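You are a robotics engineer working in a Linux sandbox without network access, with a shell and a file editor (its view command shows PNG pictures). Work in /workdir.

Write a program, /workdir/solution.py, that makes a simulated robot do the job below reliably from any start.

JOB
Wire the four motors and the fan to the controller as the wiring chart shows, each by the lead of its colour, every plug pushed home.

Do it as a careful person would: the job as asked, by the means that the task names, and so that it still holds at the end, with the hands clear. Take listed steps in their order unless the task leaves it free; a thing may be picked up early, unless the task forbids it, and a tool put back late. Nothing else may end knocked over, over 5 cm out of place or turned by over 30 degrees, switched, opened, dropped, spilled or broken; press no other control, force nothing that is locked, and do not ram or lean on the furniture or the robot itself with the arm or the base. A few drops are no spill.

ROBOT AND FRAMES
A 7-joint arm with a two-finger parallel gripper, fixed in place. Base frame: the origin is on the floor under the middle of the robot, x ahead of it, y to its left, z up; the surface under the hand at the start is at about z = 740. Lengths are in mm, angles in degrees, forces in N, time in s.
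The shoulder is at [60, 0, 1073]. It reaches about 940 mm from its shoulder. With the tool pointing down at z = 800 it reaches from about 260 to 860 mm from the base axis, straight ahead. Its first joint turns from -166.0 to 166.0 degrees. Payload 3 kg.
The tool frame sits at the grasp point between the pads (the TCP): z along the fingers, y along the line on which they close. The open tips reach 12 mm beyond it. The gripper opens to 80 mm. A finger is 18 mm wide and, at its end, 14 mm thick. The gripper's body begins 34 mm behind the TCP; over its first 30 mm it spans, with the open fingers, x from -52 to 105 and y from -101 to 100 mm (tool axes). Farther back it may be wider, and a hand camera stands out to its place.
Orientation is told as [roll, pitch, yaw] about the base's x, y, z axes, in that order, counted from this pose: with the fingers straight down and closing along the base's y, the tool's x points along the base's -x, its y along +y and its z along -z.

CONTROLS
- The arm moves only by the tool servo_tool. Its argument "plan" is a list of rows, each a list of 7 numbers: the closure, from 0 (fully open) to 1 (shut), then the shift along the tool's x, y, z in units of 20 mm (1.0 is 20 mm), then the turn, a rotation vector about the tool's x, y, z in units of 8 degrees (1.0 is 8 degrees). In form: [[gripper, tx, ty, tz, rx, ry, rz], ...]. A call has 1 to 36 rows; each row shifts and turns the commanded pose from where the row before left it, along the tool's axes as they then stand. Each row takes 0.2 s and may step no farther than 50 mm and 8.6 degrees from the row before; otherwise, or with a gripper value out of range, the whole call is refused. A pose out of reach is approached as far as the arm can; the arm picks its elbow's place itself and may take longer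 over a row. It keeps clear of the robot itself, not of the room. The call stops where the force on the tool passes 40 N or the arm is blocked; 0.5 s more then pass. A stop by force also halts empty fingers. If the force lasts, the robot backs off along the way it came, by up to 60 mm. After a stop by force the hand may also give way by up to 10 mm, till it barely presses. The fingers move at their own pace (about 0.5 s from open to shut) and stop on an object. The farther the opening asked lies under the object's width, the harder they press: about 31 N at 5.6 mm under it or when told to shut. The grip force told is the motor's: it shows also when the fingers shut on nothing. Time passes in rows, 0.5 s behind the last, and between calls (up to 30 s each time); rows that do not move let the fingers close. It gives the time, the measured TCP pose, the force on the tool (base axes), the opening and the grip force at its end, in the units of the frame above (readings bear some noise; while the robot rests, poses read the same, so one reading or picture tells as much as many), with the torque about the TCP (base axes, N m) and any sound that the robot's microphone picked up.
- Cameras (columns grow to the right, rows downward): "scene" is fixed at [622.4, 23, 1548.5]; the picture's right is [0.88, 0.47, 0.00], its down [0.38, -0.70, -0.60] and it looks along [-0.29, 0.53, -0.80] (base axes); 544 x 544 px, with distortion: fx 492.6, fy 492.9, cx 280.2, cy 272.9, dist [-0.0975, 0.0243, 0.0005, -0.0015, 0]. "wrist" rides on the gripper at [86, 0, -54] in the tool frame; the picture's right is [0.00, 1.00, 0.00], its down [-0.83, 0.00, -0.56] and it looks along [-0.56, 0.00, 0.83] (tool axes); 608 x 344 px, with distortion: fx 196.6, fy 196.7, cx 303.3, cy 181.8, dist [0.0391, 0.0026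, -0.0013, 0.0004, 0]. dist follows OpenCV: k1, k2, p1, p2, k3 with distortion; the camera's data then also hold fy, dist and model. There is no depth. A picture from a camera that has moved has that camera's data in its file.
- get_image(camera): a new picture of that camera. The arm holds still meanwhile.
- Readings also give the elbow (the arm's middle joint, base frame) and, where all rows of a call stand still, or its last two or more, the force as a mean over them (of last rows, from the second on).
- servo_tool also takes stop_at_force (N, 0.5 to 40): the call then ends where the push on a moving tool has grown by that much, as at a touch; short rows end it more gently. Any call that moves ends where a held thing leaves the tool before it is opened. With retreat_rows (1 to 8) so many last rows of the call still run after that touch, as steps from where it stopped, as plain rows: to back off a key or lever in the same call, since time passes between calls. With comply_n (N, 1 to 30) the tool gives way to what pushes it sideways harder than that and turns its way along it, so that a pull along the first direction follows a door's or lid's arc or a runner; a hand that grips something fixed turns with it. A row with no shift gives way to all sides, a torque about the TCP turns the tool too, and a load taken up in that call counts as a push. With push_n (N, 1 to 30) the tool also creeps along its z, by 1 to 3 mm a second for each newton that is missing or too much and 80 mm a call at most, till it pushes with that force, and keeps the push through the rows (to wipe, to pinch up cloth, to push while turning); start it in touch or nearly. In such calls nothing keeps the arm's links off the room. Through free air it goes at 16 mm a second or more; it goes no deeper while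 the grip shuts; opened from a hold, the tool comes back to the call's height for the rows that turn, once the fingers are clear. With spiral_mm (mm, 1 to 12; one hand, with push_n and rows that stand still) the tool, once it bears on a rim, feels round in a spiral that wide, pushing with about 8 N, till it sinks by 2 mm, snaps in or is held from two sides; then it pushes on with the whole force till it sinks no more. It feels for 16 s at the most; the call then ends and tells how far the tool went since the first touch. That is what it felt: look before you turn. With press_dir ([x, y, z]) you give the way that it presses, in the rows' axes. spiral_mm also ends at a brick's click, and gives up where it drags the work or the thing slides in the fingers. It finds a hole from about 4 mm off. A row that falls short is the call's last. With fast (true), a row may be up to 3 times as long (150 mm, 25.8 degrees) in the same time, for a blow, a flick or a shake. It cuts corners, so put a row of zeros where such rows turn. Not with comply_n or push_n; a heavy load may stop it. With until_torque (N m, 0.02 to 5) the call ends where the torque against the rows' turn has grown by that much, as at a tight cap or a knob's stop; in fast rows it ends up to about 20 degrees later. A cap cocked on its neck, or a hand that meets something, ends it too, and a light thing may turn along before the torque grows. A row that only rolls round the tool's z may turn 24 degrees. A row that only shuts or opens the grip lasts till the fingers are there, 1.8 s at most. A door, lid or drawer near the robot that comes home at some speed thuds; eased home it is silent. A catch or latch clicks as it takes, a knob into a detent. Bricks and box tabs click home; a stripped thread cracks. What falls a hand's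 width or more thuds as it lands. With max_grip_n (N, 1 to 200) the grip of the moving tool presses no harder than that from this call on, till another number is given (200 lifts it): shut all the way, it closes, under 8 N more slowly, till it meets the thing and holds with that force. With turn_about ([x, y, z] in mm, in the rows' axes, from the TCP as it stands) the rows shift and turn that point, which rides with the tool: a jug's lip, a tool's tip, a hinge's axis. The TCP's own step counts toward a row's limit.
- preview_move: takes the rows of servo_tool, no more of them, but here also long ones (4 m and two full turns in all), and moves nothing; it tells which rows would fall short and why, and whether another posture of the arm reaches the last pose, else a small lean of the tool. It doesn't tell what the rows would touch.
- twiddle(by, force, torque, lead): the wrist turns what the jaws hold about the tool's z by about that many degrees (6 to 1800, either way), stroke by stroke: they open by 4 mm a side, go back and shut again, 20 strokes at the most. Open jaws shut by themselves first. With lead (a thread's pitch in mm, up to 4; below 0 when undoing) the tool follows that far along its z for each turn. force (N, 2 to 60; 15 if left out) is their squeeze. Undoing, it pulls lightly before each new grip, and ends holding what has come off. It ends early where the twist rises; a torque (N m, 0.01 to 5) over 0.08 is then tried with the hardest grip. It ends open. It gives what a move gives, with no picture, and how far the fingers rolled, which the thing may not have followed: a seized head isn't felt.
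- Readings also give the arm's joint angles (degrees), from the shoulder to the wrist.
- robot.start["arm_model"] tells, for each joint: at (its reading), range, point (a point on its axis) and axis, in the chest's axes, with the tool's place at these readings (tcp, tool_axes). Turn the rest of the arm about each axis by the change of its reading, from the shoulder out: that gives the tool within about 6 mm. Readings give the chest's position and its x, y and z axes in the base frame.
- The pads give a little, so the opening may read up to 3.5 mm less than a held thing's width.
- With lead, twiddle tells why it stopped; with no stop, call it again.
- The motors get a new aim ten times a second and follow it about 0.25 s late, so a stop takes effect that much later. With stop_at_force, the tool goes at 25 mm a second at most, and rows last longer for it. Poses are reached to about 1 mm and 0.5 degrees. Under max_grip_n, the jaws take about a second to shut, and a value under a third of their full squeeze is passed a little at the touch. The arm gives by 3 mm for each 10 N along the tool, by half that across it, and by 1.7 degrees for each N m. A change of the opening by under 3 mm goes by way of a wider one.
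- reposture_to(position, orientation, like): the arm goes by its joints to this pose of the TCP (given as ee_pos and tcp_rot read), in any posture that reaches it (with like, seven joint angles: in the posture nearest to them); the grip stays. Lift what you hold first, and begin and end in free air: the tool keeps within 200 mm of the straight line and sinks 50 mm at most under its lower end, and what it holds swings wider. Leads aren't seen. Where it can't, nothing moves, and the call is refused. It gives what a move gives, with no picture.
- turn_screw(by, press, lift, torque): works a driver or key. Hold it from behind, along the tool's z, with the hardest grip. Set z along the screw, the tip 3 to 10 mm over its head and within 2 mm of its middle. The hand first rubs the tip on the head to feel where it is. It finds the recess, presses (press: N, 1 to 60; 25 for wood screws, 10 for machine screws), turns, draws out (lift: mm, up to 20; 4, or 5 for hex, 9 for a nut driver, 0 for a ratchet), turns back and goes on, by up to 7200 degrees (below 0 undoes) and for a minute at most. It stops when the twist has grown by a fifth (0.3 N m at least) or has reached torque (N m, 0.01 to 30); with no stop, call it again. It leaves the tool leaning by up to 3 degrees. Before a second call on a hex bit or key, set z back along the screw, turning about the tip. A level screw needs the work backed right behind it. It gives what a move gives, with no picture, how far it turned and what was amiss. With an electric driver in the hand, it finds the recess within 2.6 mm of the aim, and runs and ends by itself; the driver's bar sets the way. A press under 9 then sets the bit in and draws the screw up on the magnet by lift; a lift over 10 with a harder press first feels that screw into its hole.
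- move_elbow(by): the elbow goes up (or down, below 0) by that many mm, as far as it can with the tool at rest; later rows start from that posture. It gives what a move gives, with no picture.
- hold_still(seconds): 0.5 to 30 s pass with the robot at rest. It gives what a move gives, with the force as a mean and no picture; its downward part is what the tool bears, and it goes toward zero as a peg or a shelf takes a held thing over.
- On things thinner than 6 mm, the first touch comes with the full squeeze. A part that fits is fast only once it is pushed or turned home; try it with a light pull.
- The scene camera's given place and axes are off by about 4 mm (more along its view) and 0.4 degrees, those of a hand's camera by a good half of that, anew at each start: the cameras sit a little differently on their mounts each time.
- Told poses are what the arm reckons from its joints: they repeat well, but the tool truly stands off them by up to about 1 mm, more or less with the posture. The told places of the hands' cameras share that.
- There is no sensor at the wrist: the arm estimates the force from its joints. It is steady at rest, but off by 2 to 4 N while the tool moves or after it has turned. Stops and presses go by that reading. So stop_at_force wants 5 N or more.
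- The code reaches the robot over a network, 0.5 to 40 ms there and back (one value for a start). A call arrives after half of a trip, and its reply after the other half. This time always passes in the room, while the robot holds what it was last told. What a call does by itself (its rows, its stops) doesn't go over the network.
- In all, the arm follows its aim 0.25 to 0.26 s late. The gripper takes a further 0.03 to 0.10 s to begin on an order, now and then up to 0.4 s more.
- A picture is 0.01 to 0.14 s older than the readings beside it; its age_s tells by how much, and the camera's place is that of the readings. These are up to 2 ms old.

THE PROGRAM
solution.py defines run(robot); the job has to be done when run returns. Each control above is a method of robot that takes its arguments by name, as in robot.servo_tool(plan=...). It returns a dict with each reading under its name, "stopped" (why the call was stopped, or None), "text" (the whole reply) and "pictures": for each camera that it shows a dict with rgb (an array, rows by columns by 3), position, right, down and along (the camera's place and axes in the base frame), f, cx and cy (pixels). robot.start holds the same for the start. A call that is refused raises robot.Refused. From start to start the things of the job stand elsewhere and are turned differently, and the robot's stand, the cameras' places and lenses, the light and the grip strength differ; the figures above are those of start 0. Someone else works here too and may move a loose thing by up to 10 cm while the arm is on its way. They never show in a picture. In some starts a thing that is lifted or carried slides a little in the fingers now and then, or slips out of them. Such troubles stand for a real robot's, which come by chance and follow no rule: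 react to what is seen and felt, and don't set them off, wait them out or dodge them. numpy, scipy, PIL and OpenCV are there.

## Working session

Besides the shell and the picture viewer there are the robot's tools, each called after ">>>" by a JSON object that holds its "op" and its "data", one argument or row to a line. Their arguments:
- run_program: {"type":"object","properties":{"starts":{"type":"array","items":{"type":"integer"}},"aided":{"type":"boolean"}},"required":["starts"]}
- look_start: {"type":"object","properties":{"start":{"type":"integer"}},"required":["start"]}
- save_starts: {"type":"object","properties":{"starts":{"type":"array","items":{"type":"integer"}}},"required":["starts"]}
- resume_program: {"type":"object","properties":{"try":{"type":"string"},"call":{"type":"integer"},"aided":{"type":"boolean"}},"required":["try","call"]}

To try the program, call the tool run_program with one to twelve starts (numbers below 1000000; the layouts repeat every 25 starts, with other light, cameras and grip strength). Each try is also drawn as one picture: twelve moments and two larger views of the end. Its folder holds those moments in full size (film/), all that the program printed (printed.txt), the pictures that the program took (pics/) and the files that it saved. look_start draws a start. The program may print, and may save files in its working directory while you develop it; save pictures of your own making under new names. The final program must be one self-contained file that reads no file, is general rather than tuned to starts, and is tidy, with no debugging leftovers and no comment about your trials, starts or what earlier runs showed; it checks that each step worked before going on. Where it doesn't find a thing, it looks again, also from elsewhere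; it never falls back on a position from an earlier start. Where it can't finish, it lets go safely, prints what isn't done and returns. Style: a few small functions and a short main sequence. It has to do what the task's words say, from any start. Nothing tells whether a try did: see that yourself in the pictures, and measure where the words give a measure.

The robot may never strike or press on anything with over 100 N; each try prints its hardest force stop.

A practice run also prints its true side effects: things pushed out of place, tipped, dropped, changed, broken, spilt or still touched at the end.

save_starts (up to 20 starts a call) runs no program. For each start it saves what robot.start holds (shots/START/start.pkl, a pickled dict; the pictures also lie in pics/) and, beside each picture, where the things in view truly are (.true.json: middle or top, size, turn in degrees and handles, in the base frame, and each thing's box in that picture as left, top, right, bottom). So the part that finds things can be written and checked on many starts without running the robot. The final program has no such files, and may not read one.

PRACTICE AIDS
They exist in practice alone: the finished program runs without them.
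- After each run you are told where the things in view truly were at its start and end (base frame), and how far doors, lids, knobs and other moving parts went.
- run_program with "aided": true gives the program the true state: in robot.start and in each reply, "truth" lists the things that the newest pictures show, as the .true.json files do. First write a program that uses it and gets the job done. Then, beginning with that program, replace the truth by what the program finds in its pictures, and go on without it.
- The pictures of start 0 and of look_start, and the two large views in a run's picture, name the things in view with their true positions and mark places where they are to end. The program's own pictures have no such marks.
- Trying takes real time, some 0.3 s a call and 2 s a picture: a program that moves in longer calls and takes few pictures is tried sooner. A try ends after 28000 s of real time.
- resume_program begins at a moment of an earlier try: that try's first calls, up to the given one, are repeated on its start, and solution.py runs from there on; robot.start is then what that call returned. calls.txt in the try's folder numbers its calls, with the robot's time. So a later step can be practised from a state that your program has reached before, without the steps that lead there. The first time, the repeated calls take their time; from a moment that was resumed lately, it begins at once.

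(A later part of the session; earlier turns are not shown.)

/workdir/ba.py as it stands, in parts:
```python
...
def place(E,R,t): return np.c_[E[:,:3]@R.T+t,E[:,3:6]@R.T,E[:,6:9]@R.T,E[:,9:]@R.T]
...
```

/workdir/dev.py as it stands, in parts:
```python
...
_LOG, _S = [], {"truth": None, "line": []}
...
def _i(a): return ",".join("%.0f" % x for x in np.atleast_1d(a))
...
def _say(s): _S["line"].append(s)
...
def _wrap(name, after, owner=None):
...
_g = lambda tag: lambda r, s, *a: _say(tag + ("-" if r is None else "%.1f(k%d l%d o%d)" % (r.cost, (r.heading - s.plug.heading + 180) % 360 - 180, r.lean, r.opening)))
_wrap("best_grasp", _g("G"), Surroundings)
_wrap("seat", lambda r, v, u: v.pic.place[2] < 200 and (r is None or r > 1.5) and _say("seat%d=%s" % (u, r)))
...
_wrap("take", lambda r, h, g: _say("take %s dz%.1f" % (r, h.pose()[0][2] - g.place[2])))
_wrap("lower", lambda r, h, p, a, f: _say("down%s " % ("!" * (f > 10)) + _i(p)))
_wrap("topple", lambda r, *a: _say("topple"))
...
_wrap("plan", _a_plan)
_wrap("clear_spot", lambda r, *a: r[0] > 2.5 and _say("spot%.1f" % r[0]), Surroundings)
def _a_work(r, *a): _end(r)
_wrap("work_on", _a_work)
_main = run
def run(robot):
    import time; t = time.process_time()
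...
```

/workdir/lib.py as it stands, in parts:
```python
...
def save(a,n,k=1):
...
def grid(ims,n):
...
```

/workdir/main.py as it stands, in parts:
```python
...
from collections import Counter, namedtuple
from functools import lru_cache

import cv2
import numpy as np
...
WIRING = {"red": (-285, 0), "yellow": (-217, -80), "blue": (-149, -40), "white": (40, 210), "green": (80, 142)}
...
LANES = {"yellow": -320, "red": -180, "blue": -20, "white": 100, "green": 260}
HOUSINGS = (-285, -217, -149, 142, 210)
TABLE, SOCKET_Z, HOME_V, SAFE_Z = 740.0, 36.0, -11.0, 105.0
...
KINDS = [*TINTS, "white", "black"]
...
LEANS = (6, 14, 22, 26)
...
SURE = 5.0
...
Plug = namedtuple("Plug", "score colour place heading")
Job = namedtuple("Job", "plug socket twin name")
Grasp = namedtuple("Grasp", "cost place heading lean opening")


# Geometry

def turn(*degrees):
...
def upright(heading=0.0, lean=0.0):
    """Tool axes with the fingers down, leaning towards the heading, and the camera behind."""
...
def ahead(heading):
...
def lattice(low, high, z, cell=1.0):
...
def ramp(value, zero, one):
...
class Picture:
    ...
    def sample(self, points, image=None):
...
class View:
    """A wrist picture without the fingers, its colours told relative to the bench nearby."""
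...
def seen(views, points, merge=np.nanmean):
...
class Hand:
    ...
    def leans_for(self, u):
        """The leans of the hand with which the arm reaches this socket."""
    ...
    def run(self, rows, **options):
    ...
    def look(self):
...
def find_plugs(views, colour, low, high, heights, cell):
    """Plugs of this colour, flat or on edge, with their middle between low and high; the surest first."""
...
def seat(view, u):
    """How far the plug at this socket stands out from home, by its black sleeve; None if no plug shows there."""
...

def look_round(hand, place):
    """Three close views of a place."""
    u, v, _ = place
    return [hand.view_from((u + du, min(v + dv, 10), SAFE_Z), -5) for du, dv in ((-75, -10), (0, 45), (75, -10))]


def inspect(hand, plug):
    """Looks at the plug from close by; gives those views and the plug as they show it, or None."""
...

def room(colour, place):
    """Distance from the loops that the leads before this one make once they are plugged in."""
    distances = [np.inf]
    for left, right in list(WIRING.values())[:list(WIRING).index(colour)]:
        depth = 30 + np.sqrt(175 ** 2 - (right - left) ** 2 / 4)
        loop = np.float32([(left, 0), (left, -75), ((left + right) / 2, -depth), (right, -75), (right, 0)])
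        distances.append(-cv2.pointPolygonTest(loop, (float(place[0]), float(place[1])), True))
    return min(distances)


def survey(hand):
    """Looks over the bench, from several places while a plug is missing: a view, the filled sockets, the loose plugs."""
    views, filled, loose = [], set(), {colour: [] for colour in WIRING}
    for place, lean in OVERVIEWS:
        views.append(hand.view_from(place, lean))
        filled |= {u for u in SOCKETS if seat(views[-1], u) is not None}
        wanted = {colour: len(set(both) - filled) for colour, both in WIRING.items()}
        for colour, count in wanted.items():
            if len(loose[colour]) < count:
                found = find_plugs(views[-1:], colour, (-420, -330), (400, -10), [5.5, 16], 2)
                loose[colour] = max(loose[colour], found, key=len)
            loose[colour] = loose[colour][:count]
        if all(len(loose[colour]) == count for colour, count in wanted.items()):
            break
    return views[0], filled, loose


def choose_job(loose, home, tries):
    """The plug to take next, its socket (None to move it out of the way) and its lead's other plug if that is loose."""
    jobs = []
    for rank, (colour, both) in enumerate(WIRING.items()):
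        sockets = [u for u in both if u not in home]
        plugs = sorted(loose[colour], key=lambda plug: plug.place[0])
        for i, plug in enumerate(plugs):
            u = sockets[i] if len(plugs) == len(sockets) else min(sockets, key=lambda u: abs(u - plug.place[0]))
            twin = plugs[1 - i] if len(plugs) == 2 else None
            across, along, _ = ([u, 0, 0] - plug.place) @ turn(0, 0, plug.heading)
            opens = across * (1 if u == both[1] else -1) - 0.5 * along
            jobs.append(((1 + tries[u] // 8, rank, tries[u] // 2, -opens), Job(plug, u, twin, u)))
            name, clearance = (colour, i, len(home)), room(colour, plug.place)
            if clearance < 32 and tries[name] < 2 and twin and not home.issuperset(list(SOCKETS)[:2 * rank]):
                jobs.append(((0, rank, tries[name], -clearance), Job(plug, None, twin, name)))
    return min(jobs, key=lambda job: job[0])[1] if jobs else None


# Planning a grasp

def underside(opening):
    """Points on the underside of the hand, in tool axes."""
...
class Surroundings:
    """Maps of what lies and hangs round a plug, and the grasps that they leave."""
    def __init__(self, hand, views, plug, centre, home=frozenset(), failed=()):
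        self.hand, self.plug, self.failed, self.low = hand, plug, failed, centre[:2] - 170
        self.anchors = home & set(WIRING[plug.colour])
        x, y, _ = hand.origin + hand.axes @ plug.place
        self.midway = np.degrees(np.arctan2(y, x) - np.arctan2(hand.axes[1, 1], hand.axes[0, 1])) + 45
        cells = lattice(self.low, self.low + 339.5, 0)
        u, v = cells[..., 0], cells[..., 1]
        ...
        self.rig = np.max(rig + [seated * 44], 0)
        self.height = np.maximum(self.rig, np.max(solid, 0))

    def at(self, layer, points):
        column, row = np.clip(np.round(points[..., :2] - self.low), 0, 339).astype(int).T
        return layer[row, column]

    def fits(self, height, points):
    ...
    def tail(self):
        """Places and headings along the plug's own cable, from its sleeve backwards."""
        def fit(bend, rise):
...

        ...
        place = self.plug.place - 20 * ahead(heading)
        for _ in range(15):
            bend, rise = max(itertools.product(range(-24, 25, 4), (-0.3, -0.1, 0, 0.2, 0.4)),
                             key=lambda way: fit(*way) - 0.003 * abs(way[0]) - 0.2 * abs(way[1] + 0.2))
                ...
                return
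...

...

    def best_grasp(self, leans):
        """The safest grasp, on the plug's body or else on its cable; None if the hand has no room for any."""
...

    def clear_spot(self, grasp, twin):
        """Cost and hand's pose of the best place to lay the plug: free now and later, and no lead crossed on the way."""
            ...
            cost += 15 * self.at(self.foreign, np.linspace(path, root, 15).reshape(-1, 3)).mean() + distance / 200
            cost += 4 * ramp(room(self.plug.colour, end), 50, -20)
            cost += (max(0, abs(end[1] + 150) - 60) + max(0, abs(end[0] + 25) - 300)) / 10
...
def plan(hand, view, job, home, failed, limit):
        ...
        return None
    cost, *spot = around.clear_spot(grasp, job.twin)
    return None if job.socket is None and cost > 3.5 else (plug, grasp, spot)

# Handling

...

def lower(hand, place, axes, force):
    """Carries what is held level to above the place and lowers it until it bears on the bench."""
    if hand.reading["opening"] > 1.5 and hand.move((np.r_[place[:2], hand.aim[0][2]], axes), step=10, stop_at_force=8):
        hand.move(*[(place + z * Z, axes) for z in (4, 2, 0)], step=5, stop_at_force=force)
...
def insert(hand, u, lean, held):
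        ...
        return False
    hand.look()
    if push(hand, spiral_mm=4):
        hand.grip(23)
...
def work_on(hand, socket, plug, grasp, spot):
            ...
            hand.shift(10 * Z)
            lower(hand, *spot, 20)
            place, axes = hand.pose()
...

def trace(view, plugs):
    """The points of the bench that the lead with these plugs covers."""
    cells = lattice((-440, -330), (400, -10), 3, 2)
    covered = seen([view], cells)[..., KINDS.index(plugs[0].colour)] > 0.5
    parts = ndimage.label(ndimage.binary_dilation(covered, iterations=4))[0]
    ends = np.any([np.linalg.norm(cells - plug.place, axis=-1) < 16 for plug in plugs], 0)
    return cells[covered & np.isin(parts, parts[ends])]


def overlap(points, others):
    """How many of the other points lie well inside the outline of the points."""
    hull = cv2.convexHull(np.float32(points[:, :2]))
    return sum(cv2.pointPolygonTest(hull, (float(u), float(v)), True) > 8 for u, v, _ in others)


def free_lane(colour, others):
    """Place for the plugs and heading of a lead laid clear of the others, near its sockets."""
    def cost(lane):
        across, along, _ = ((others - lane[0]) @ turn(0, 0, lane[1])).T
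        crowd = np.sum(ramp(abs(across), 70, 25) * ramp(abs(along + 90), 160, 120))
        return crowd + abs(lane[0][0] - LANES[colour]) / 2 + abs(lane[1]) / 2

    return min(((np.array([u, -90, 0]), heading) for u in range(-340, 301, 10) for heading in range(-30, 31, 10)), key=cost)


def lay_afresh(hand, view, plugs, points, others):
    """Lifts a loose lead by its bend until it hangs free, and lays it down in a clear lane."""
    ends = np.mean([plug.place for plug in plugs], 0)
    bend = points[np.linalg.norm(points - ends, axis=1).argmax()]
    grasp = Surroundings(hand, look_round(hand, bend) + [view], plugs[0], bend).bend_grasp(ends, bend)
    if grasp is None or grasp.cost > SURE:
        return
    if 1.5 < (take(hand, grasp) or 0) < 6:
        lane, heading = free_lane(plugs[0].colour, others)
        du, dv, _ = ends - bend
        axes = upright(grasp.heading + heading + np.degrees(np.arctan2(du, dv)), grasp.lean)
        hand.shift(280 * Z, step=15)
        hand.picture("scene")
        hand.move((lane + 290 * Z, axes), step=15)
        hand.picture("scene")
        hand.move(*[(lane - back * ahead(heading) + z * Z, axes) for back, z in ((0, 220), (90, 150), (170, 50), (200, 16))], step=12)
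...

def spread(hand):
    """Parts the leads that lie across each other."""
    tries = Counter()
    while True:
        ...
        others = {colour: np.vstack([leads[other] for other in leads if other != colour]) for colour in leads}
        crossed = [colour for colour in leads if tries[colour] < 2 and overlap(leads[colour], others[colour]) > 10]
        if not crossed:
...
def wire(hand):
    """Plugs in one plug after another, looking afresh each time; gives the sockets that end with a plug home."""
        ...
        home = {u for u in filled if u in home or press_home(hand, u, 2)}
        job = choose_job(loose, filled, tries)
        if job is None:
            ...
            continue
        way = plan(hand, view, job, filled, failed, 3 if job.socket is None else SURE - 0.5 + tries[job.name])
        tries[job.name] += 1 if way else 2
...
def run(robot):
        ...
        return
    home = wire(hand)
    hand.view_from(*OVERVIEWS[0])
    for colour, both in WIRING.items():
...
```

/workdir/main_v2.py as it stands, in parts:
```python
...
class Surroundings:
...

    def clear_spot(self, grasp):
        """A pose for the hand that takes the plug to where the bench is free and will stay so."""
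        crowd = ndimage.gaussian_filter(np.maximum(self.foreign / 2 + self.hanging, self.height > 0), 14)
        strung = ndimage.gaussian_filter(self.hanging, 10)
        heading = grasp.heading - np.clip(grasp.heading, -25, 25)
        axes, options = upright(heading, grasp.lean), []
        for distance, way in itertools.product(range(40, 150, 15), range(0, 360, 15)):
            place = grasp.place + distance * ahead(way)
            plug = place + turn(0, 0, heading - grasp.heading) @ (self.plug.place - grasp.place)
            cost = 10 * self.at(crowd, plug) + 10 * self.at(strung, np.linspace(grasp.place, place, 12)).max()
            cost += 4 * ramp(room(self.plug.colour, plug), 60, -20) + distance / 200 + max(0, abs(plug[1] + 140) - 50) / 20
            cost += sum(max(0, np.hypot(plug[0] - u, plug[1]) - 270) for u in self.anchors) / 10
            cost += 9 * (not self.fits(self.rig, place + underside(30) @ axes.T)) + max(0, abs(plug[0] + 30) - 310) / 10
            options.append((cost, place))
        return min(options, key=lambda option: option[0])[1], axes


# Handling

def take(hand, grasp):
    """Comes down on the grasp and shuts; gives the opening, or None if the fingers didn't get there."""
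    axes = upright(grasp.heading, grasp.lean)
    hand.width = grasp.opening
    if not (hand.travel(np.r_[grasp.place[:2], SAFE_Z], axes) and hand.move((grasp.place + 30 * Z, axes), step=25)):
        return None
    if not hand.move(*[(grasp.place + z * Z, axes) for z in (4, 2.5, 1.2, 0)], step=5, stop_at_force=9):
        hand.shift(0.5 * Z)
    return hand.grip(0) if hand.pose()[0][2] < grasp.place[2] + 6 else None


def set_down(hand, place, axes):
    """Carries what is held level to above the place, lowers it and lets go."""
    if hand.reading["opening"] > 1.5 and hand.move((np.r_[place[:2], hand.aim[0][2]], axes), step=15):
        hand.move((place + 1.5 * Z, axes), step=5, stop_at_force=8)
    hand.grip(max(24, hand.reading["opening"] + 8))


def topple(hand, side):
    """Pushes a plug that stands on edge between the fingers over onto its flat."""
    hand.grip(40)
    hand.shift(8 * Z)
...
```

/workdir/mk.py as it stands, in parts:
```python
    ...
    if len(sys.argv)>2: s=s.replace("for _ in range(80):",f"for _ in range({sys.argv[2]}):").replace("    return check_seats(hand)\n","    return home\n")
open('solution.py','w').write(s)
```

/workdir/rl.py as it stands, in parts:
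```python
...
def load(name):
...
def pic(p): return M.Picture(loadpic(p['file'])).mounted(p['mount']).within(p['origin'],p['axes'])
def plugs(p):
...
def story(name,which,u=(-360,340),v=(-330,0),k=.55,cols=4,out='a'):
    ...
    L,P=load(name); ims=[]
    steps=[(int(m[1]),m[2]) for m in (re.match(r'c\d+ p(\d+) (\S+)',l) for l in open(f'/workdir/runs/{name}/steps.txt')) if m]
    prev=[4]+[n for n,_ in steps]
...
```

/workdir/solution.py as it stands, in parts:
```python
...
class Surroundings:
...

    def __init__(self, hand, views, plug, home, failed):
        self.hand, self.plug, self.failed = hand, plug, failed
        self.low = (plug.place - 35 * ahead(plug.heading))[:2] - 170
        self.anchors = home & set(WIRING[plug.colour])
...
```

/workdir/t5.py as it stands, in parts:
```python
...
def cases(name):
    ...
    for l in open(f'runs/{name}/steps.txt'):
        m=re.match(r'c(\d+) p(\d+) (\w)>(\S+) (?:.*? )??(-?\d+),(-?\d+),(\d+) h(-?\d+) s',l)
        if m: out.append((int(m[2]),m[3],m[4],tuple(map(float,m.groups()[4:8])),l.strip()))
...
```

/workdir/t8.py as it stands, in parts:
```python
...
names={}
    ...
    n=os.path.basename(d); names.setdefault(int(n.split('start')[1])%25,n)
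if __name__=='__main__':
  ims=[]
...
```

View /workdir/tmp/a.png

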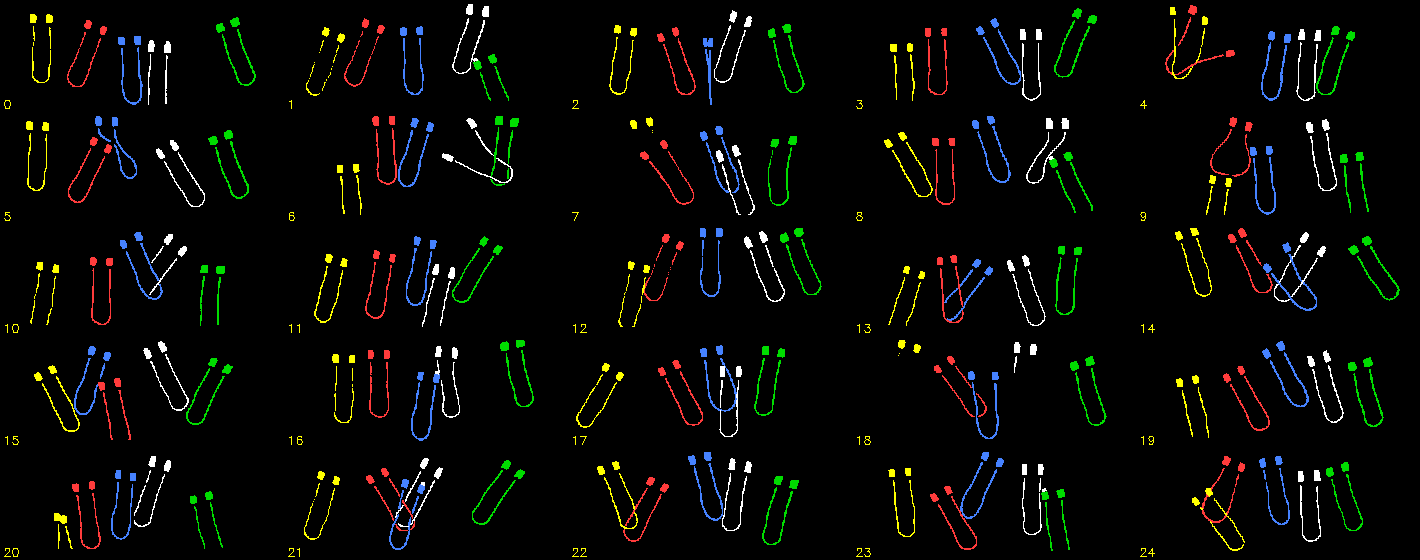

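```bash
cd /workdir && sed -i 's/KINDS.index(plugs\[0\].colour)\] > 0.5/KINDS.index(plugs[0].colour)] > 0.3/; s/binary_dilation(covered, iterations=4)/binary_dilation(covered, iterations=6)/; s/others\[colour\]) > 10\]/others[colour]) > 30]/' main.py && python - <<'E'
s=open('/workdir/dev.py').read()
s=s.replace('_main = run\n','''_wrap("bend_grasp", lambda r, s, *a: _say("B-" if r is None else "B%.1f(%s h%d)" % (r.cost, _i(r.place), r.heading)), Surroundings)
_wrap("free_lane", lambda r, *a: _say("lane %s h%d" % (_i(r[0]), r[1])))
def _a_lay(r, h, v, plugs, *a):
    _S.setdefault("out", []).append("c%d p%d %s>lay %s" % (_S["calls"] + _S["n"], _S["n"], plugs[0].colour[0], " ".join(_S["line"]))); _S["line"] = []; _S.setdefault("res", []).append(plugs[0].colour[0] + "^")
_wrap("lay_afresh", _a_lay)
_main = run
''')
open('/workdir/dev.py','w').write(s)
E
cat > mkx.py <<'E'
s=open('main.py').read().replace("    spread(hand)\n","").replace("    home = wire(hand)\n","    spread(hand)\n    return\n")+open('dev.py').read()
open('solution.py','w').write(s)
E
python mkx.py; python t10.py | awk '{print}' | cut -c1-70 | tr '\n' ';'
```

```text
0 {} [628, 596, 703, 574, 789];1 {} [608, 578, 721, 702, 501];2 {} [642, 618, 555, 582, 760];3 {} [664, 526, 722, 593, 796];4 {'r': 247, 'y': 199} [708, 623, 745, 592, 754];5 {'b': 21} [659, 678, 737, 598, 809];6 {'w': 144, 'g': 68} [681, 500, 751, 638, 770];7 {'r': 46, 'y': 173, 'b': 238, 'w': 205} [642, 458, 756, 654, 699];8 {} [628, 624, 734, 687, 657];9 {} [642, 400, 714, 645, 667];10 {'b': 92, 'w': 135} [618, 545, 748, 599, 628];11 {} [626, 627, 716, 517, 672];12 {} [616, 544, 726, 672, 786];13 {'r': 127, 'b': 69} [637, 495, 626, 547, 735];14 {'b': 126, 'w': 160} [641, 608, 758, 584, 815];15 {} [573, 650, 721, 622, 739];16 {'w': 11} [612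, 590, 720, 647, 781];17 {'b': 196, 'w': 213} [647, 617, 741, 559, 724];18 {'r': 96, 'b': 100} [578, 501, 728, 619, 781];19 {} [637, 562, 796, 627, 805];20 {} [634, 399, 676, 629, 573];21 {'r': 189, 'b': 252, 'w': 352} [606, 598, 712, 658, 731];22 {'r': 78, 'y': 58} [664, 637, 791, 647, 764];23 {'w': 24} [632, 605, 745, 593, 605];24 {'r': 91, 'y': 157} [725, 566, 720, 606, 692];
```

>>> {"op": "run_program", "data": {
  "starts": [171,163,181],
  "aided": true
}}

```text
start 171: the program ran to its end; ended at 86 s after 55 calls; force stops 0; side effects: none; picture: runs/017_start171/film.png
truly, at the start (base frame, mm): red lead middle [392.0, 509.0, 744.0]; red plug middle [396.0, 622.0, 745.0], turned -13.0 degrees; red plug middle [442.0, 606.0, 745.0], turned -13.0 degrees; yellow lead middle [215.0, 663.0, 743.0]; yellow plug middle [303.0, 732.0, 745.0], turned -64.0 degrees; yellow plug middle [324.0, 689.0, 745.0], turned -64.0 degrees; blue lead middle [377.0, 466.0, 749.0]; blue plug middle [461.0, 541.0, 747.0], turned -60.0 degrees; blue plug middle [483.0, 495.0, 746.0], turned -67.0 degrees; green lead middle [608.0, 324.0, 743.0]; green plug middle [711.0, 368.0, 745.0], turned -79.0 degrees; green plug middle [720.0, 320.0, 745.0], turned -79.0 degrees; white lead middle [440.0, 484.0, 745.0]; white plug middle [540.0, 541.0, 745.0], turned -71.0 degrees; white plug middle [548.0, 492.0, 746.0], turned -72.0 degrees
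truly, at the end (base frame, mm): red lead middle [339.0, 440.0, 744.0]; red plug middle [360.0, 542.0, 747.0], turned 175.0 degrees; red plug middle [384.0, 540.0, 745.0], turned 146.0 degrees; yellow lead middle [215.0, 663.0, 743.0]; yellow plug middle [303.0, 732.0, 745.0], turned -64.0 degrees; yellow plug middle [324.0, 689.0, 745.0], turned -64.0 degrees; blue lead middle [277.0, 576.0, 743.0]; blue plug middle [356.0, 666.0, 745.0], turned -62.0 degrees; blue plug middle [393.0, 579.0, 745.0], turned -66.0 degrees; green lead middle [608.0, 324.0, 743.0]; green plug middle [711.0, 368.0, 745.0], turned -79.0 degrees; green plug middle [720.0, 320.0, 745.0], turned -79.0 degrees; white lead middle [507.0, 392.0, 743.0]; white plug middle [612.0, 429.0, 745.0], turned -80.0 degrees; white plug middle [613.0, 408.0, 745.0], turned -71.0 degrees; white comb middle [209.0, 824.0, 748.0], turned -40.0 degrees
w^b^ cpu 12

start 163: the program ran to its end; ended at 87 s after 48 calls; force stops 0; side effects: none; picture: runs/017_start163/film.png
truly, at the start (base frame, mm): red lead middle [338.0, 508.0, 745.0]; red plug middle [388.0, 606.0, 745.0], turned -42.0 degrees; red plug middle [422.0, 581.0, 746.0], turned -34.0 degrees; yellow lead middle [214.0, 588.0, 743.0]; yellow plug middle [302.0, 657.0, 745.0], turned -64.0 degrees; yellow plug middle [323.0, 614.0, 745.0], turned -64.0 degrees; blue lead middle [357.0, 489.0, 744.0]; blue plug middle [461.0, 525.0, 745.0], turned -81.0 degrees; blue plug middle [470.0, 483.0, 745.0], turned -83.0 degrees; green lead middle [599.0, 286.0, 743.0]; green plug middle [666.0, 376.0, 745.0], turned -49.0 degrees; green plug middle [697.0, 339.0, 745.0], turned -49.0 degrees; white lead middle [497.0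, 338.0, 743.0]; white plug middle [523.0, 446.0, 745.0], turned -26.0 degrees; white plug middle [566.0, 425.0, 745.0], turned -26.0 degrees
truly, at the end (base frame, mm): red lead middle [318.0, 507.0, 743.0]; red plug middle [416.0, 568.0, 745.0], turned -64.0 degrees; red plug middle [414.0, 544.0, 745.0], turned -63.0 degrees; yellow lead middle [214.0, 588.0, 743.0]; yellow plug middle [302.0, 657.0, 745.0], turned -64.0 degrees; yellow plug middle [323.0, 614.0, 745.0], turned -64.0 degrees; blue lead middle [404.0, 432.0, 743.0]; blue plug middle [505.0, 496.0, 745.0], turned -60.0 degrees; blue plug middle [494.0, 471.0, 745.0], turned -62.0 degrees; green lead middle [599.0, 286.0, 743.0]; green plug middle [666.0, 376.0, 745.0], turned -49.0 degrees; green plug middle [697.0, 339.0, 745.0], turned -49.0 degrees; white lead middle [497.0, 338.0, 743.0]; white plug middle [523.0, 446.0, 745.0], turned -26.0 degrees; white plug middle [566.0, 425.0, 745.0], turned -26.0 degrees; wiring chart middle [643.0, 815.0, 873.0], turned -45.0 degrees
b^r^ cpu 11

start 181: the program ran to its end; ended at 109 s after 68 calls; force stops 0; side effects: none; picture: runs/017_start181/film.png
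truly, at the start (base frame, mm): red lead middle [187.0, 562.0, 743.0]; red plug middle [244.0, 658.0, 745.0], turned -43.0 degrees; red plug middle [279.0, 626.0, 745.0], turned -43.0 degrees; yellow lead middle [14.0, 536.0, 743.0]; yellow plug middle [69.0, 634.0, 745.0], turned -42.0 degrees; yellow plug middle [105.0, 602.0, 745.0], turned -42.0 degrees; blue lead middle [236.0, 501.0, 743.0]; blue plug middle [321.0, 574.0, 745.0], turned -62.0 degrees; blue plug middle [343.0, 532.0, 745.0], turned -62.0 degrees; green lead middle [430.0, 315.0, 744.0]; green plug middle [503.0, 401.0, 746.0], turned -48.0 degrees; green plug middle [529.0, 364.0, 745.0], turned -55.0 degrees; white lead middle [389.0, 334.0, 745.0]; white plug middle [318.0, 429.0, 745.0], turned 20.0 degrees; white plug middle [437.0, 450.0, 745.0], turned -14.0 degrees; bed carriage middle [569.0, 152.0, 768.0], turned -45.0 degrees
truly, at the end (base frame, mm): red lead middle [187.0, 562.0, 743.0]; red plug middle [244.0, 658.0, 745.0], turned -43.0 degrees; red plug middle [279.0, 626.0, 745.0], turned -43.0 degrees; yellow lead middle [14.0, 536.0, 743.0]; yellow plug middle [69.0, 634.0, 745.0], turned -42.0 degrees; yellow plug middle [105.0, 602.0, 745.0], turned -42.0 degrees; blue lead middle [236.0, 501.0, 743.0]; blue plug middle [321.0, 574.0, 745.0], turned -62.0 degrees; blue plug middle [343.0, 532.0, 745.0], turned -62.0 degrees; green lead middle [490.0, 149.0, 761.0]; green plug middle [467.0, 244.0, 748.0], turned 7.0 degrees; green plug middle [499.0, 268.0, 748.0], turned 0.0 degrees; white lead middle [241.0, 285.0, 743.0]; white plug middle [312.0, 371.0, 745.0], turned -45.0 degrees; white plug middle [282.0, 375.0, 746.0], turned -13.0 degrees; wiring chart middle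 [479.0, 770.0, 873.0], turned -58.0 degrees
g^w^w^ cpu 15
```

```bash
cd /workdir && cat >> rl.py <<'E'
def surveys(names,u=(-400,380),v=(-340,0),k=.48,cols=4,out='a'):
    """All first-overview pictures of these runs, a row per run."""
    rows=[]
    for name in names:
        L,P=load(name); ims=[]
        for p in P:
            if 'survey' in p['tag'] and abs(pic(p).place[2]-P[5]['reading']['ee_pos'][2]+740)<90 and p['reading']['ee_pos'][2]>960:
                im=np.uint8(np.nan_to_num(pic(p).sample(M.lattice((u[0],v[0]),(u[1],v[1]),8,1/k))))[::-1].copy()
                cv2.putText(im,'%s p%d'%(name[9:],p['n']),(3,im.shape[0]-5),0,.45,(255,255,0),1); ims.append(im)
        while len(ims)%cols: ims.append(ims[0]*0)
        rows+=ims
    save(grid(rows,cols),out)
E
cat runs/017_start{171,163,181}/steps.txt; python -c "
from rl import *
surveys(['017_start171','017_start163','017_start181'])
a=np.array(Image.open('tmp/a.png')); ims=[]
for n in ['017_start171','017_start163','017_start181']:
    L,P=load(n); ims+=[np.array(Image.open(p['file']).convert('RGB'))[120:500,0:374] for p in P[1:] if p['camera']=='scene'][::2][:2]
b=grid(ims[:4],4); save(grid([a,b],1),'a')
"
```

```text
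c29 p11 w>lay B2.1(-83,-234,12 h85) STOP(touch@-82,-234,17) take 2.3 dz4.6 lane 90,-90,0 h-20 STOP(30: the held thing left the tool; the commanded pose is now @30,-256,43)
c47 p17 b>lay B0.5(-218,-150,12 h155) take 3.2 dz0.7 lane -190,-90,0 h-20
MISS5
c28 p11 b>lay B3.4(-125,-275,12 h145) take 3.2 dz3.5 lane -40,-90,0 h0
c46 p17 r>lay B2.2(-59,-132,12 h125) take 3.2 dz1.1 lane -150,-90,0 h0

c28 p11 g>lay B2.9(183,-177,12 h155) take 2.6 dz0.6 lane 270,-90,0 h30
c48 p18 w>lay MISS6 B2.3(361,-141,12 h100) STOP(touch@363,-140,17) take 0.0 dz5.0
c66 p24 w>lay B3.8(367,-146,12 h115) take 2.6 dz0.7 lane 100,-90,0 h0
```

View /workdir/tmp/a.png

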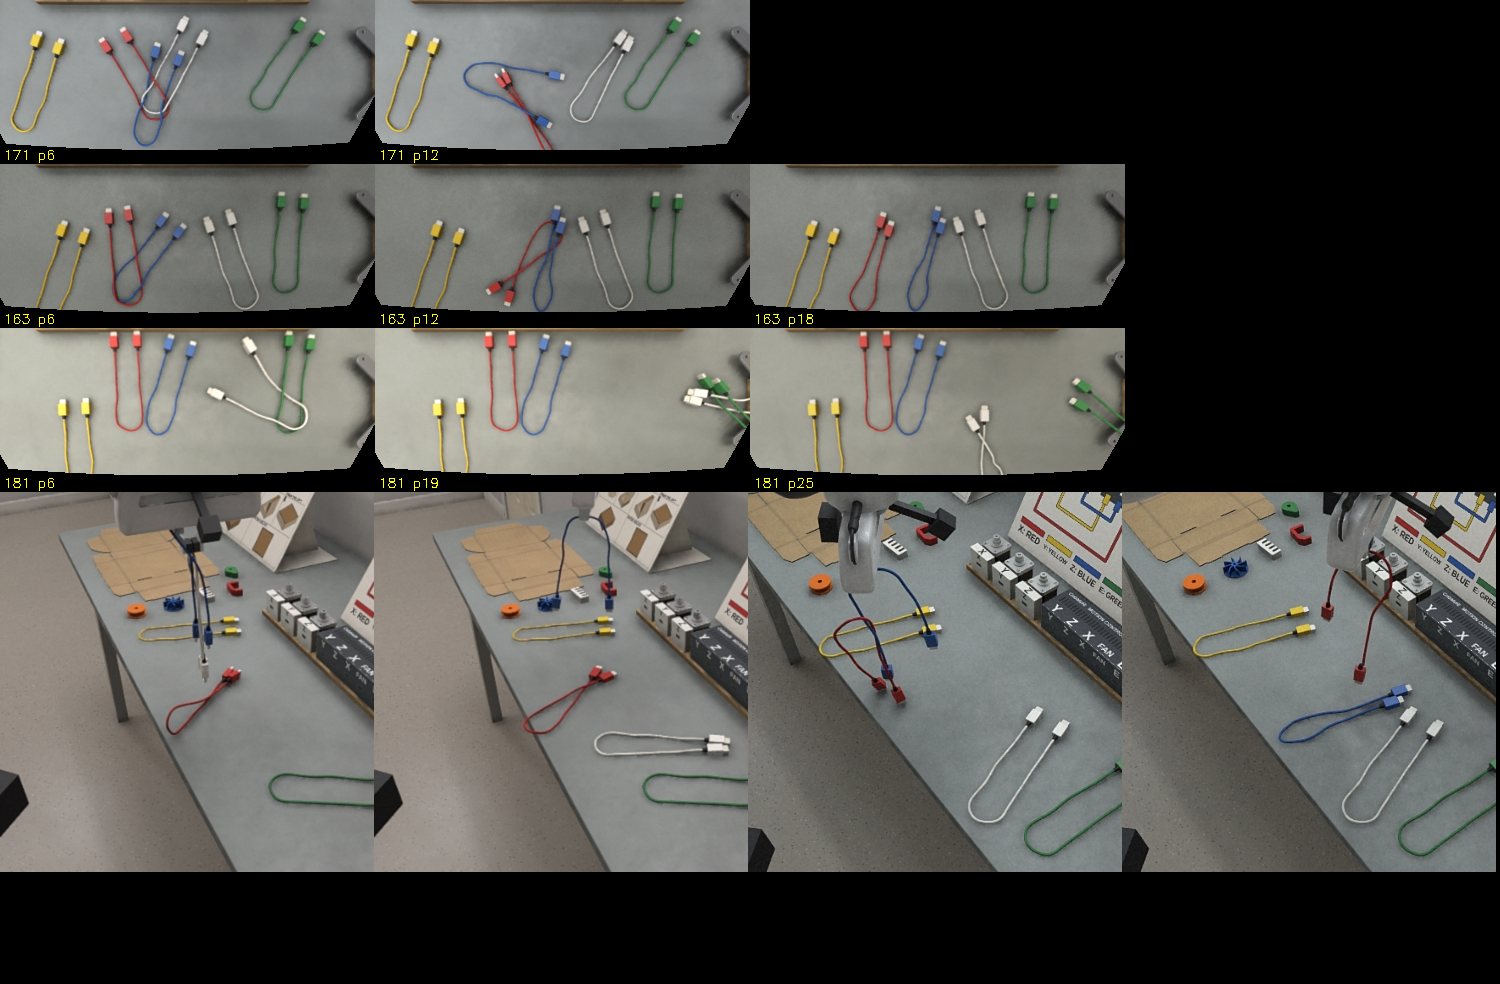

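```bash
cd /workdir && cp main.py main_lift.py && cp main_v4.py main.py && python - <<'E'
s=open('main.py').read()
a=s.index('def room(colour, place):'); b=s.index('def survey(hand):')
s=s[:a]+s[b:]
a=s.index('def choose_job('); b=s.index('# Planning a grasp')
s=s[:a]+'''def trace(view, plugs):
    """The points of the bench that the lead with these loose plugs covers."""
    cells = lattice((-440, -330), (400, -10), 3, 2)
    covered = seen([view], cells)[..., KINDS.index(plugs[0].colour)] > 0.3
    parts = ndimage.label(ndimage.binary_dilation(covered, iterations=6))[0]
    ends = np.any([np.linalg.norm((cells - plug.place)[..., :2], axis=-1) < 8 for plug in plugs], 0)
    return cells[covered & np.isin(parts, parts[ends & covered]) | ends][:, :2]


def loop(colour):
    """Corners of the loop that a lead makes once it is plugged in."""
    left, right = WIRING[colour]
    depth = 30 + np.sqrt(175 ** 2 - (right - left) ** 2 / 4)
    return [(left, 0), (left, -75), ((left + right) / 2, -depth), (right, -75), (right, 0)]


def outline(*parts):
    return cv2.convexHull(np.float32(np.vstack(parts)))


def room(outlines, place):
    return min((-cv2.pointPolygonTest(each, (float(place[0]), float(place[1])), True) for each in outlines), default=np.inf)


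def line_up(view, loose):
    """Orders the loose leads so that they bury few plugs; gives for each the zones that those before it will sweep."""
    leads = {colour: trace(view, plugs) for colour, plugs in loose.items() if plugs}
    zones, trouble = {}, {}
    for first, then in itertools.permutations(leads, 2):
        lying, final = [outline(leads[first])], [outline(loop(first))]
        crossed = sum(room(lying, point) < -8 for point in leads[then]) > 30
        zones[first, then] = outline(loop(first), leads[first]) if crossed else final[0]
        trouble[first, then] = (sum(ramp(room([zones[first, then]], plug.place), 40, 0) for plug in loose[then]) * (1 + crossed)
                                + np.mean([room(final, point) < 0 for point in leads[then]])
                                + PRECEDENCE.get((then, first), 0) - 2 * (len(loose[first]) == 1))
    order = min(itertools.permutations(leads), key=lambda order: sum(map(trouble.get, itertools.combinations(order, 2))))
    return {then: [zones[first, then] for first in order[:rank]] for rank, then in enumerate(order)}


def choose_job(view, loose, filled, tries):
    """The plug to take next, with its socket or with None if it is only to be moved out of the way."""
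    jobs = []
    for rank, (colour, zones) in enumerate(line_up(view, loose).items()):
        sockets = [u for u in WIRING[colour] if u not in filled]
        plugs = sorted(loose[colour], key=lambda plug: plug.place[0])
        for i, plug in enumerate(plugs):
            u = sockets[i] if len(plugs) == len(sockets) else min(sockets, key=lambda u: abs(u - plug.place[0]))
            twin = plugs[1 - i] if len(plugs) == 2 else None
            across, along, _ = ([u, 0, 0] - plug.place) @ turn(0, 0, plug.heading)
            opens = across * (1 if u == WIRING[colour][1] else -1) - 0.5 * along
            jobs.append(((1 + tries[u] // 8, rank, tries[u] // 2, -opens), Job(plug, u, twin, zones, u)))
            name, clearance = (colour, i, len(filled)), room(zones, plug.place)
            if clearance < 32 and tries[name] < 2 and twin:
                jobs.append(((0, rank, tries[name], -clearance), Job(plug, None, twin, zones, name)))
    return min(jobs, key=lambda job: job[0])[1] if jobs else None


'''+s[b:]
s=s.replace('"plug socket twin name"','"plug socket twin zones name"')
s=s.replace('HOUSINGS = ','PRECEDENCE = {("red", "yellow"): 9, ("red", "blue"): 9, ("yellow", "blue"): 0.2, ("white", "green"): 0.8, ("red", "white"): 0.8}\nHOUSINGS = ',1)
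s=s.replace("def clear_spot(self, grasp, twin):","def clear_spot(self, grasp, twin, zones):").replace("room(self.plug.colour, end)","room(zones, end)").replace("clear_spot(grasp, job.twin)","clear_spot(grasp, job.twin, job.zones)")
s=s.replace("choose_job(loose, filled, tries)","choose_job(view, loose, filled, tries)")
open('main.py','w').write(s)
E
cat > t11.py <<'E'
from t8 import *
import time
for k in sorted(names):
    P,p=first(names[k]); V=M.View(pic(p))
    loose={c:M.find_plugs([V],c,(-420,-330),(400,-10),[5.5,16],2)[:2] for c in M.WIRING}
    t=time.time(); o=M.line_up(V,loose)
    print(k,' '.join(c[0]+''.join("'" for pl in loose[c] if M.room(z,pl.place)<32) for c,z in o.items()),end=' | ')
print(time.time()-t)
E
python t11.py
```

```text
0 r b' y' w g' | 1 r b'' y'' w g' | 2 r y'' b w g'' | 3 r b'' y w g' | 4 r y'' b' w g'' | 5 r b'' y' w g'' | 6 r y b'' w g'' | 7 r y'' g w' b'' | 8 r b'' y' w g'' | 9 r b'' y w g' | 10 r b'' y w g' | 11 r y' b'' g w | 12 r y'' b'' w g' | 13 r y b'' w g'' | 14 r y'' b' w g' | 15 g w r b'' y' | 16 r y'' b' w' g' | 17 r y g w' b'' | 18 r b'' y'' w g' | 19 r y b'' w g' | 20 g r b'' y w'' | 21 w r b'' y' g' | 22 r b'' y' w g' | 23 r y'' b'' w g'' | 24 r g b'' y'' w'' | 0.13170242309570312
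```

```bash
cd /workdir && python - <<'E'
s=open('main.py').read()
s=s.replace('''PRECEDENCE = {("red", "yellow"): 9, ("red", "blue"): 9, ("yellow", "blue"): 0.2, ("white", "green"): 0.8, ("red", "white"): 0.8}
''','''PRECEDENCE = {pair: 0.3 for pair in itertools.combinations(WIRING, 2)}
PRECEDENCE.update({("red", "yellow"): 9, ("red", "blue"): 9, ("white", "green"): 1.2})
''')
s=s.replace("(plug.place - 35 * ahead(plug.heading))[:2] - 170","(plug.place - 60 * ahead(plug.heading))[:2] - 220")
s=s.replace("self.low + 339.5","self.low + 439.5").replace("0, 339).astype","0, 439).astype")
s=s.replace('''        self.height = np.maximum(self.rig, np.max(solid, 0))
''','''        self.height = np.maximum(self.rig, np.max(solid, 0))
        self.crowd = ndimage.gaussian_filter(np.maximum(self.foreign / 2 + self.hanging, self.height > 0), 14)
        self.strung = ndimage.gaussian_filter(self.hanging, 10)
        self.barrier = ndimage.maximum_filter(ramp(ndimage.gaussian_filter(self.hanging, 2), 0.15, 0.5), 21)
''')
s=s.replace("for _ in range(15):\n            bend, rise = max(itertools.product(range(-24, 25, 4)","for _ in range(22):\n            bend, rise = max(itertools.product(range(-32, 33, 4)")
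a=s.index('    def best_grasp(self, leans):'); b=s.index('# Handling')
s=s[:a]+'''    def clear_spot(self, grasp):
        """Cost and hand's pose of the best place to lay the plug: free now and later, and no lead crossed on the way."""
        start, twin, options = self.plug.place, self.job.twin, []
        slack = np.linalg.norm((start - grasp.place)[:2])
        stiff = ramp(slack, 110, 40)
        spin = stiff * np.clip(np.clip(grasp.heading, -45, 45) - grasp.heading, -40, 40)
        axes = upright(grasp.heading + spin, grasp.lean)
        shape, root = underside(30) @ axes.T, start - 120 * ahead(self.plug.heading)
        for distance, way in itertools.product(range(40, 150, 15), range(0, 360, 15)):
            place = np.r_[(grasp.place + distance * ahead(way))[:2], 1.5 - shape[:, 2].min()]
            towed = start + (place - start) * max(0, 1 - slack / np.linalg.norm(place - start))
            end = stiff * (place + turn(0, 0, spin) @ (start - grasp.place)) + (1 - stiff) * towed
            path, stroke = np.linspace(start, end, 60), grasp.place + np.outer(range(14, distance, 4), ahead(way))
            cost = 10 * self.at(self.crowd, end) + 10 * self.at(self.strung, stroke).max() + 8 * self.at(self.barrier, stroke).max()
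            cost += 10 * self.at(self.strung, path).mean() + 6 * stiff * self.at(self.foreign, path[10:]).max()
            cost += 15 * stiff * self.at(self.foreign, np.linspace(path, root, 15).reshape(-1, 3)).mean() + distance / 200
            cost += 4 * ramp(room(self.job.zones, end), 50, -20) + 4 * ramp(np.linalg.norm((end - start)[:2]), 35, 10)
            cost += (max(0, abs(end[1] + 150) - 60) + max(0, abs(end[0] + 25) - 300)) / 10
            cost += (max(0, -295 - place[1]) + max(0, abs(place[0] + 35) - 345)) / 3
            cost += sum(max(0, np.hypot(end[0] - u, end[1]) - 270) for u in self.anchors) / 10
            cost += 9 * (not self.fits(self.rig, place + shape))
            if twin and np.linalg.norm(twin.place - start) < 120:
                side = np.cross(ahead(twin.heading) + ahead(self.plug.heading), Z)
                side *= np.sign(side @ (start - twin.place)) / (np.linalg.norm(side) + 1e-6)
                cost += 6 * stiff * ramp(side @ (end - twin.place), 48, 10)
            options.append(Spot(cost, place, axes))
        return min(options, key=by_cost)

    def best_way(self):
        """The safest grasp, on the plug's body or else on its cable, and where to lay the plug; None if none fits."""
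        plug, socket = self.plug, self.job.socket
        leans = LEANS if socket is None else self.hand.leans_for(socket)
        body = [self.grasps(plug.place - back * ahead(plug.heading), plug.heading, max(1.3, plug.place[2] - 6),
                            (26, 31, 37), leans, abs(back - 5) / 15) for back in (5, 2, 8)]
        grasps = [min(itertools.chain(*body), key=by_cost, default=None)]
        if not grasps[0] or grasps[0].cost >= SURE:
            grasps += [min(self.grasps(place, heading, max(-0.5, place[2] - 8), (14, 22), LEANS, 2 + i / 20), key=by_cost, default=None)
                       for i, (place, heading) in enumerate(self.tail())]
        ways = [(grasp, self.clear_spot(grasp)) for grasp in sorted(filter(None, grasps), key=by_cost)[:10]]
        return min(ways, key=lambda way: way[0].cost + way[1].cost / 2, default=None)


def plan(hand, view, job, filled, failed, tries):
    """The plug seen closely, a grasp and a place to lay it down; None if they are too risky for this try."""
    views, plug = inspect(hand, job.plug)
    if plug is None:
        return None
    job = job._replace(plug=plug)
    way = Surroundings(hand, views + [view], job, filled, failed).best_way()
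    if way is None or way[0].cost > 3.5 or way[0].opening < 26:
        views += look_round(hand, plug.place - 120 * ahead(plug.heading))
        way = Surroundings(hand, views + [view], job, filled, failed).best_way()
    if way is None or way[0].cost > SURE - 0.5 + tries or job.socket is None and max(way[0].cost, way[1].cost) > 3.5:
        return None
    return plug, *way


'''+s[b:]
s=s.replace('''    def __init__(self, hand, views, plug, home, failed):
        self.hand, self.plug, self.failed = hand, plug, failed
''','''    def __init__(self, hand, views, job, home, failed):
        self.hand, self.job, self.failed = hand, job, failed
        self.plug = plug = job.plug
''')
s=s.replace('''Grasp = namedtuple("Grasp", "cost place heading lean opening")
''','''Grasp = namedtuple("Grasp", "cost place heading lean opening")
Spot = namedtuple("Spot", "cost place axes")
by_cost = attrgetter("cost")
''').replace("from functools import lru_cache\n","from functools import lru_cache\nfrom operator import attrgetter\n")
s=s.replace("def lower(hand, place, axes, force):","def lower(hand, spot, force):").replace('''    """Carries what is held level to above the place and lowers it until it bears on the bench."""
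''','''    """Carries what is held level to above the spot and lowers it until it bears on the bench."""
    _, place, axes = spot
''').replace("lower(hand, *spot, ","lower(hand, spot, ")
s=s.replace("failed, 3 if job.socket is None else SURE - 0.5 + tries[job.name])","failed, tries[job.name])")
s=s.replace("    hand.look()\n    if push","    if push")
open('main.py','w').write(s)
s=open('dev.py').read()
s=s.replace('''_wrap("best_grasp", _g("G"), Surroundings)''','''_wrap("best_way", lambda r, s: (_g("G")(r and r[0], s), r and _say("L%d" % np.linalg.norm((r[0].place - s.plug.place)[:2])) if r and r[0].opening < 26 else 0, r and r[1].cost > 2.5 and _say("spot%.1f" % r[1].cost)), Surroundings)''')
s=s.replace('''_wrap("clear_spot", lambda r, *a: r[0] > 2.5 and _say("spot%.1f" % r[0]), Surroundings)\n''','')
s=s.replace('''lambda r, h, p, a, f: _say("down%s " % ("!" * (f > 10)) + _i(p))''','''lambda r, h, p, f: _say("down%s " % ("!" * (f > 10)) + _i(p.place))''')
a=s.index('_wrap("bend_grasp"'); b=s.index('_main = run'); s=s[:a]+s[b:]
open('dev.py','w').write(s)
E
cat > t12.py <<'E'
"""Offline re-plan at recorded inspect steps."""
from rl import *
import re,sys,time
class H(M.Hand):
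    def __init__(s,p): s.origin,s.axes=p['origin'],p['axes']; s.shoulder=np.array([60,0,1073.])
def replan(name,i):
    L,P=load(name)
    steps=[(int(m[1]),m[2],l) for l in open(f'runs/{name}/steps.txt') for m in [re.match(r'c\d+ p(\d+) (\S+)',l)] if m]
    prev=([4]+[n for n,_,_ in steps])[i]; ps=P[prev:steps[i][0]]
    ov=M.View(pic(next(p for p in ps if 'survey' in p['tag']))); views=[M.View(pic(p)) for p in ps if 'look_round' in p['tag'] or 'inspect' in p['tag']]
    m=re.search(r'(-?\d+),(-?\d+),(\d+) h(-?\d+)',steps[i][2]); col=next(c for c in M.WIRING if c[0]==steps[i][1][0])
    plug=M.Plug(1,col,np.array([float(m[k]) for k in (1,2,3)]),int(m[4])); u=steps[i][1][2:]
    filled={u for u in M.SOCKETS if M.seat(ov,u) is not None}
    job=M.Job(plug,None if u=='None' else int(u),None,[],0); t=time.time()
    S=M.Surroundings(H(ps[0]),views+[ov],job,filled,[]); t1=time.time(); w=S.best_way()
    print(i,steps[i][1],len(views),w and ('G%.1f'%w[0].cost,w[0].place,w[0].opening,'spot%.1f'%w[1].cost,w[1].place),'t %.1f %.1f'%(t1-t,time.time()-t1))
    im=np.uint8(np.nan_to_num(ov.pic.sample(M.lattice(S.low,S.low+439.5,4))))
    im[...,0]=np.maximum(im[...,0]*(1-.4*S.barrier),150*S.barrier); im[...,1:]=im[...,1:]*(1-.4*S.barrier[...,None])
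    px=lambda p:tuple(int(x) for x in p[:2]-S.low)
    for pl,h in S.tail(): cv2.circle(im,px(pl),1,(255,0,255),-1)
    if w: cv2.arrowedLine(im,px(w[0].place),px(w[1].place),(0,255,255),2)
    return cv2.resize(im[::-1][40:400].copy(),None,fx=.85,fy=.85)
if __name__=='__main__':
    save(grid([replan(a.split(':')[0],int(a.split(':')[1])) for a in sys.argv[1:]],4),'a')
E
python t11.py; python t12.py 016_start146:{10,12,22,28,29,41,53,30}
```

```text
0 r y' b' w g' | 1 r b'' y'' w g' | 2 r y'' b w g'' | 3 r y b'' w g' | 4 r y'' b' w g'' | 5 r b'' y' w g'' | 6 r y b'' w g'' | 7 r y'' w b'' g'' | 8 r b'' y' w g'' | 9 r b'' y w g' | 10 r b'' y w g' | 11 r y' b'' g w | 12 r y'' b'' w g' | 13 r y b'' w g'' | 14 r y'' b' w g' | 15 w r b'' y' g' | 16 r y'' b' w' g' | 17 r y g w' b'' | 18 r b'' y'' w g' | 19 r y b'' w g' | 20 r b'' y w' g'' | 21 r b'' y' w'' g' | 22 r b'' y' w g' | 23 r y'' b'' w g'' | 24 r b'' y'' w g'' | 0.19216632843017578
10 b>None 3 ('G13.1', array([ -93.9, -110.1,   14.9]), 22, 'spot11.7', array([ -46.2, -137.6,   14.4])) t 3.4 0.7
12 w>None 3 ('G10.5', array([-43. , -59.3,  14. ]), 14, 'spot8.5', array([-168.6,  -93. ,   16. ])) t 3.5 2.1
22 b>-149 6 ('G13.9', array([ -82.9, -109.1,   13.9]), 22, 'spot6.3', array([ -29.7, -123.4,   14.4])) t 5.9 0.7
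28 b>-149 6 ('G4.3', array([-174.7, -196.2,   12.4]), 22, 'spot1.6', array([-148.8, -292.8,   14.4])) t 5.9 2.4
29 b>-149 6 ('G4.0', array([-222.2, -227.3,   12.4]), 14, 'spot4.5', array([-240.3, -294.9,   14.4])) t 5.9 2.1
41 b>-149 6 ('G11.3', array([-94.7, -92. ,  15.9]), 37, 'spot2.5', array([-123. , -120.3,   14.4])) t 6.1 0.3
53 b>-149 6 ('G8.9', array([-98.1, -97.6,  16. ]), 37, 'spot12.5', array([-168.1,  -97.6,   16.2])) t 6.1 1.3
30 w>None 3 ('G0.6', array([ -66.7, -140.2,   15.1]), 26, 'spot1.6', array([  58.9, -212.7,   15.3])) t 3.7 0.4
```

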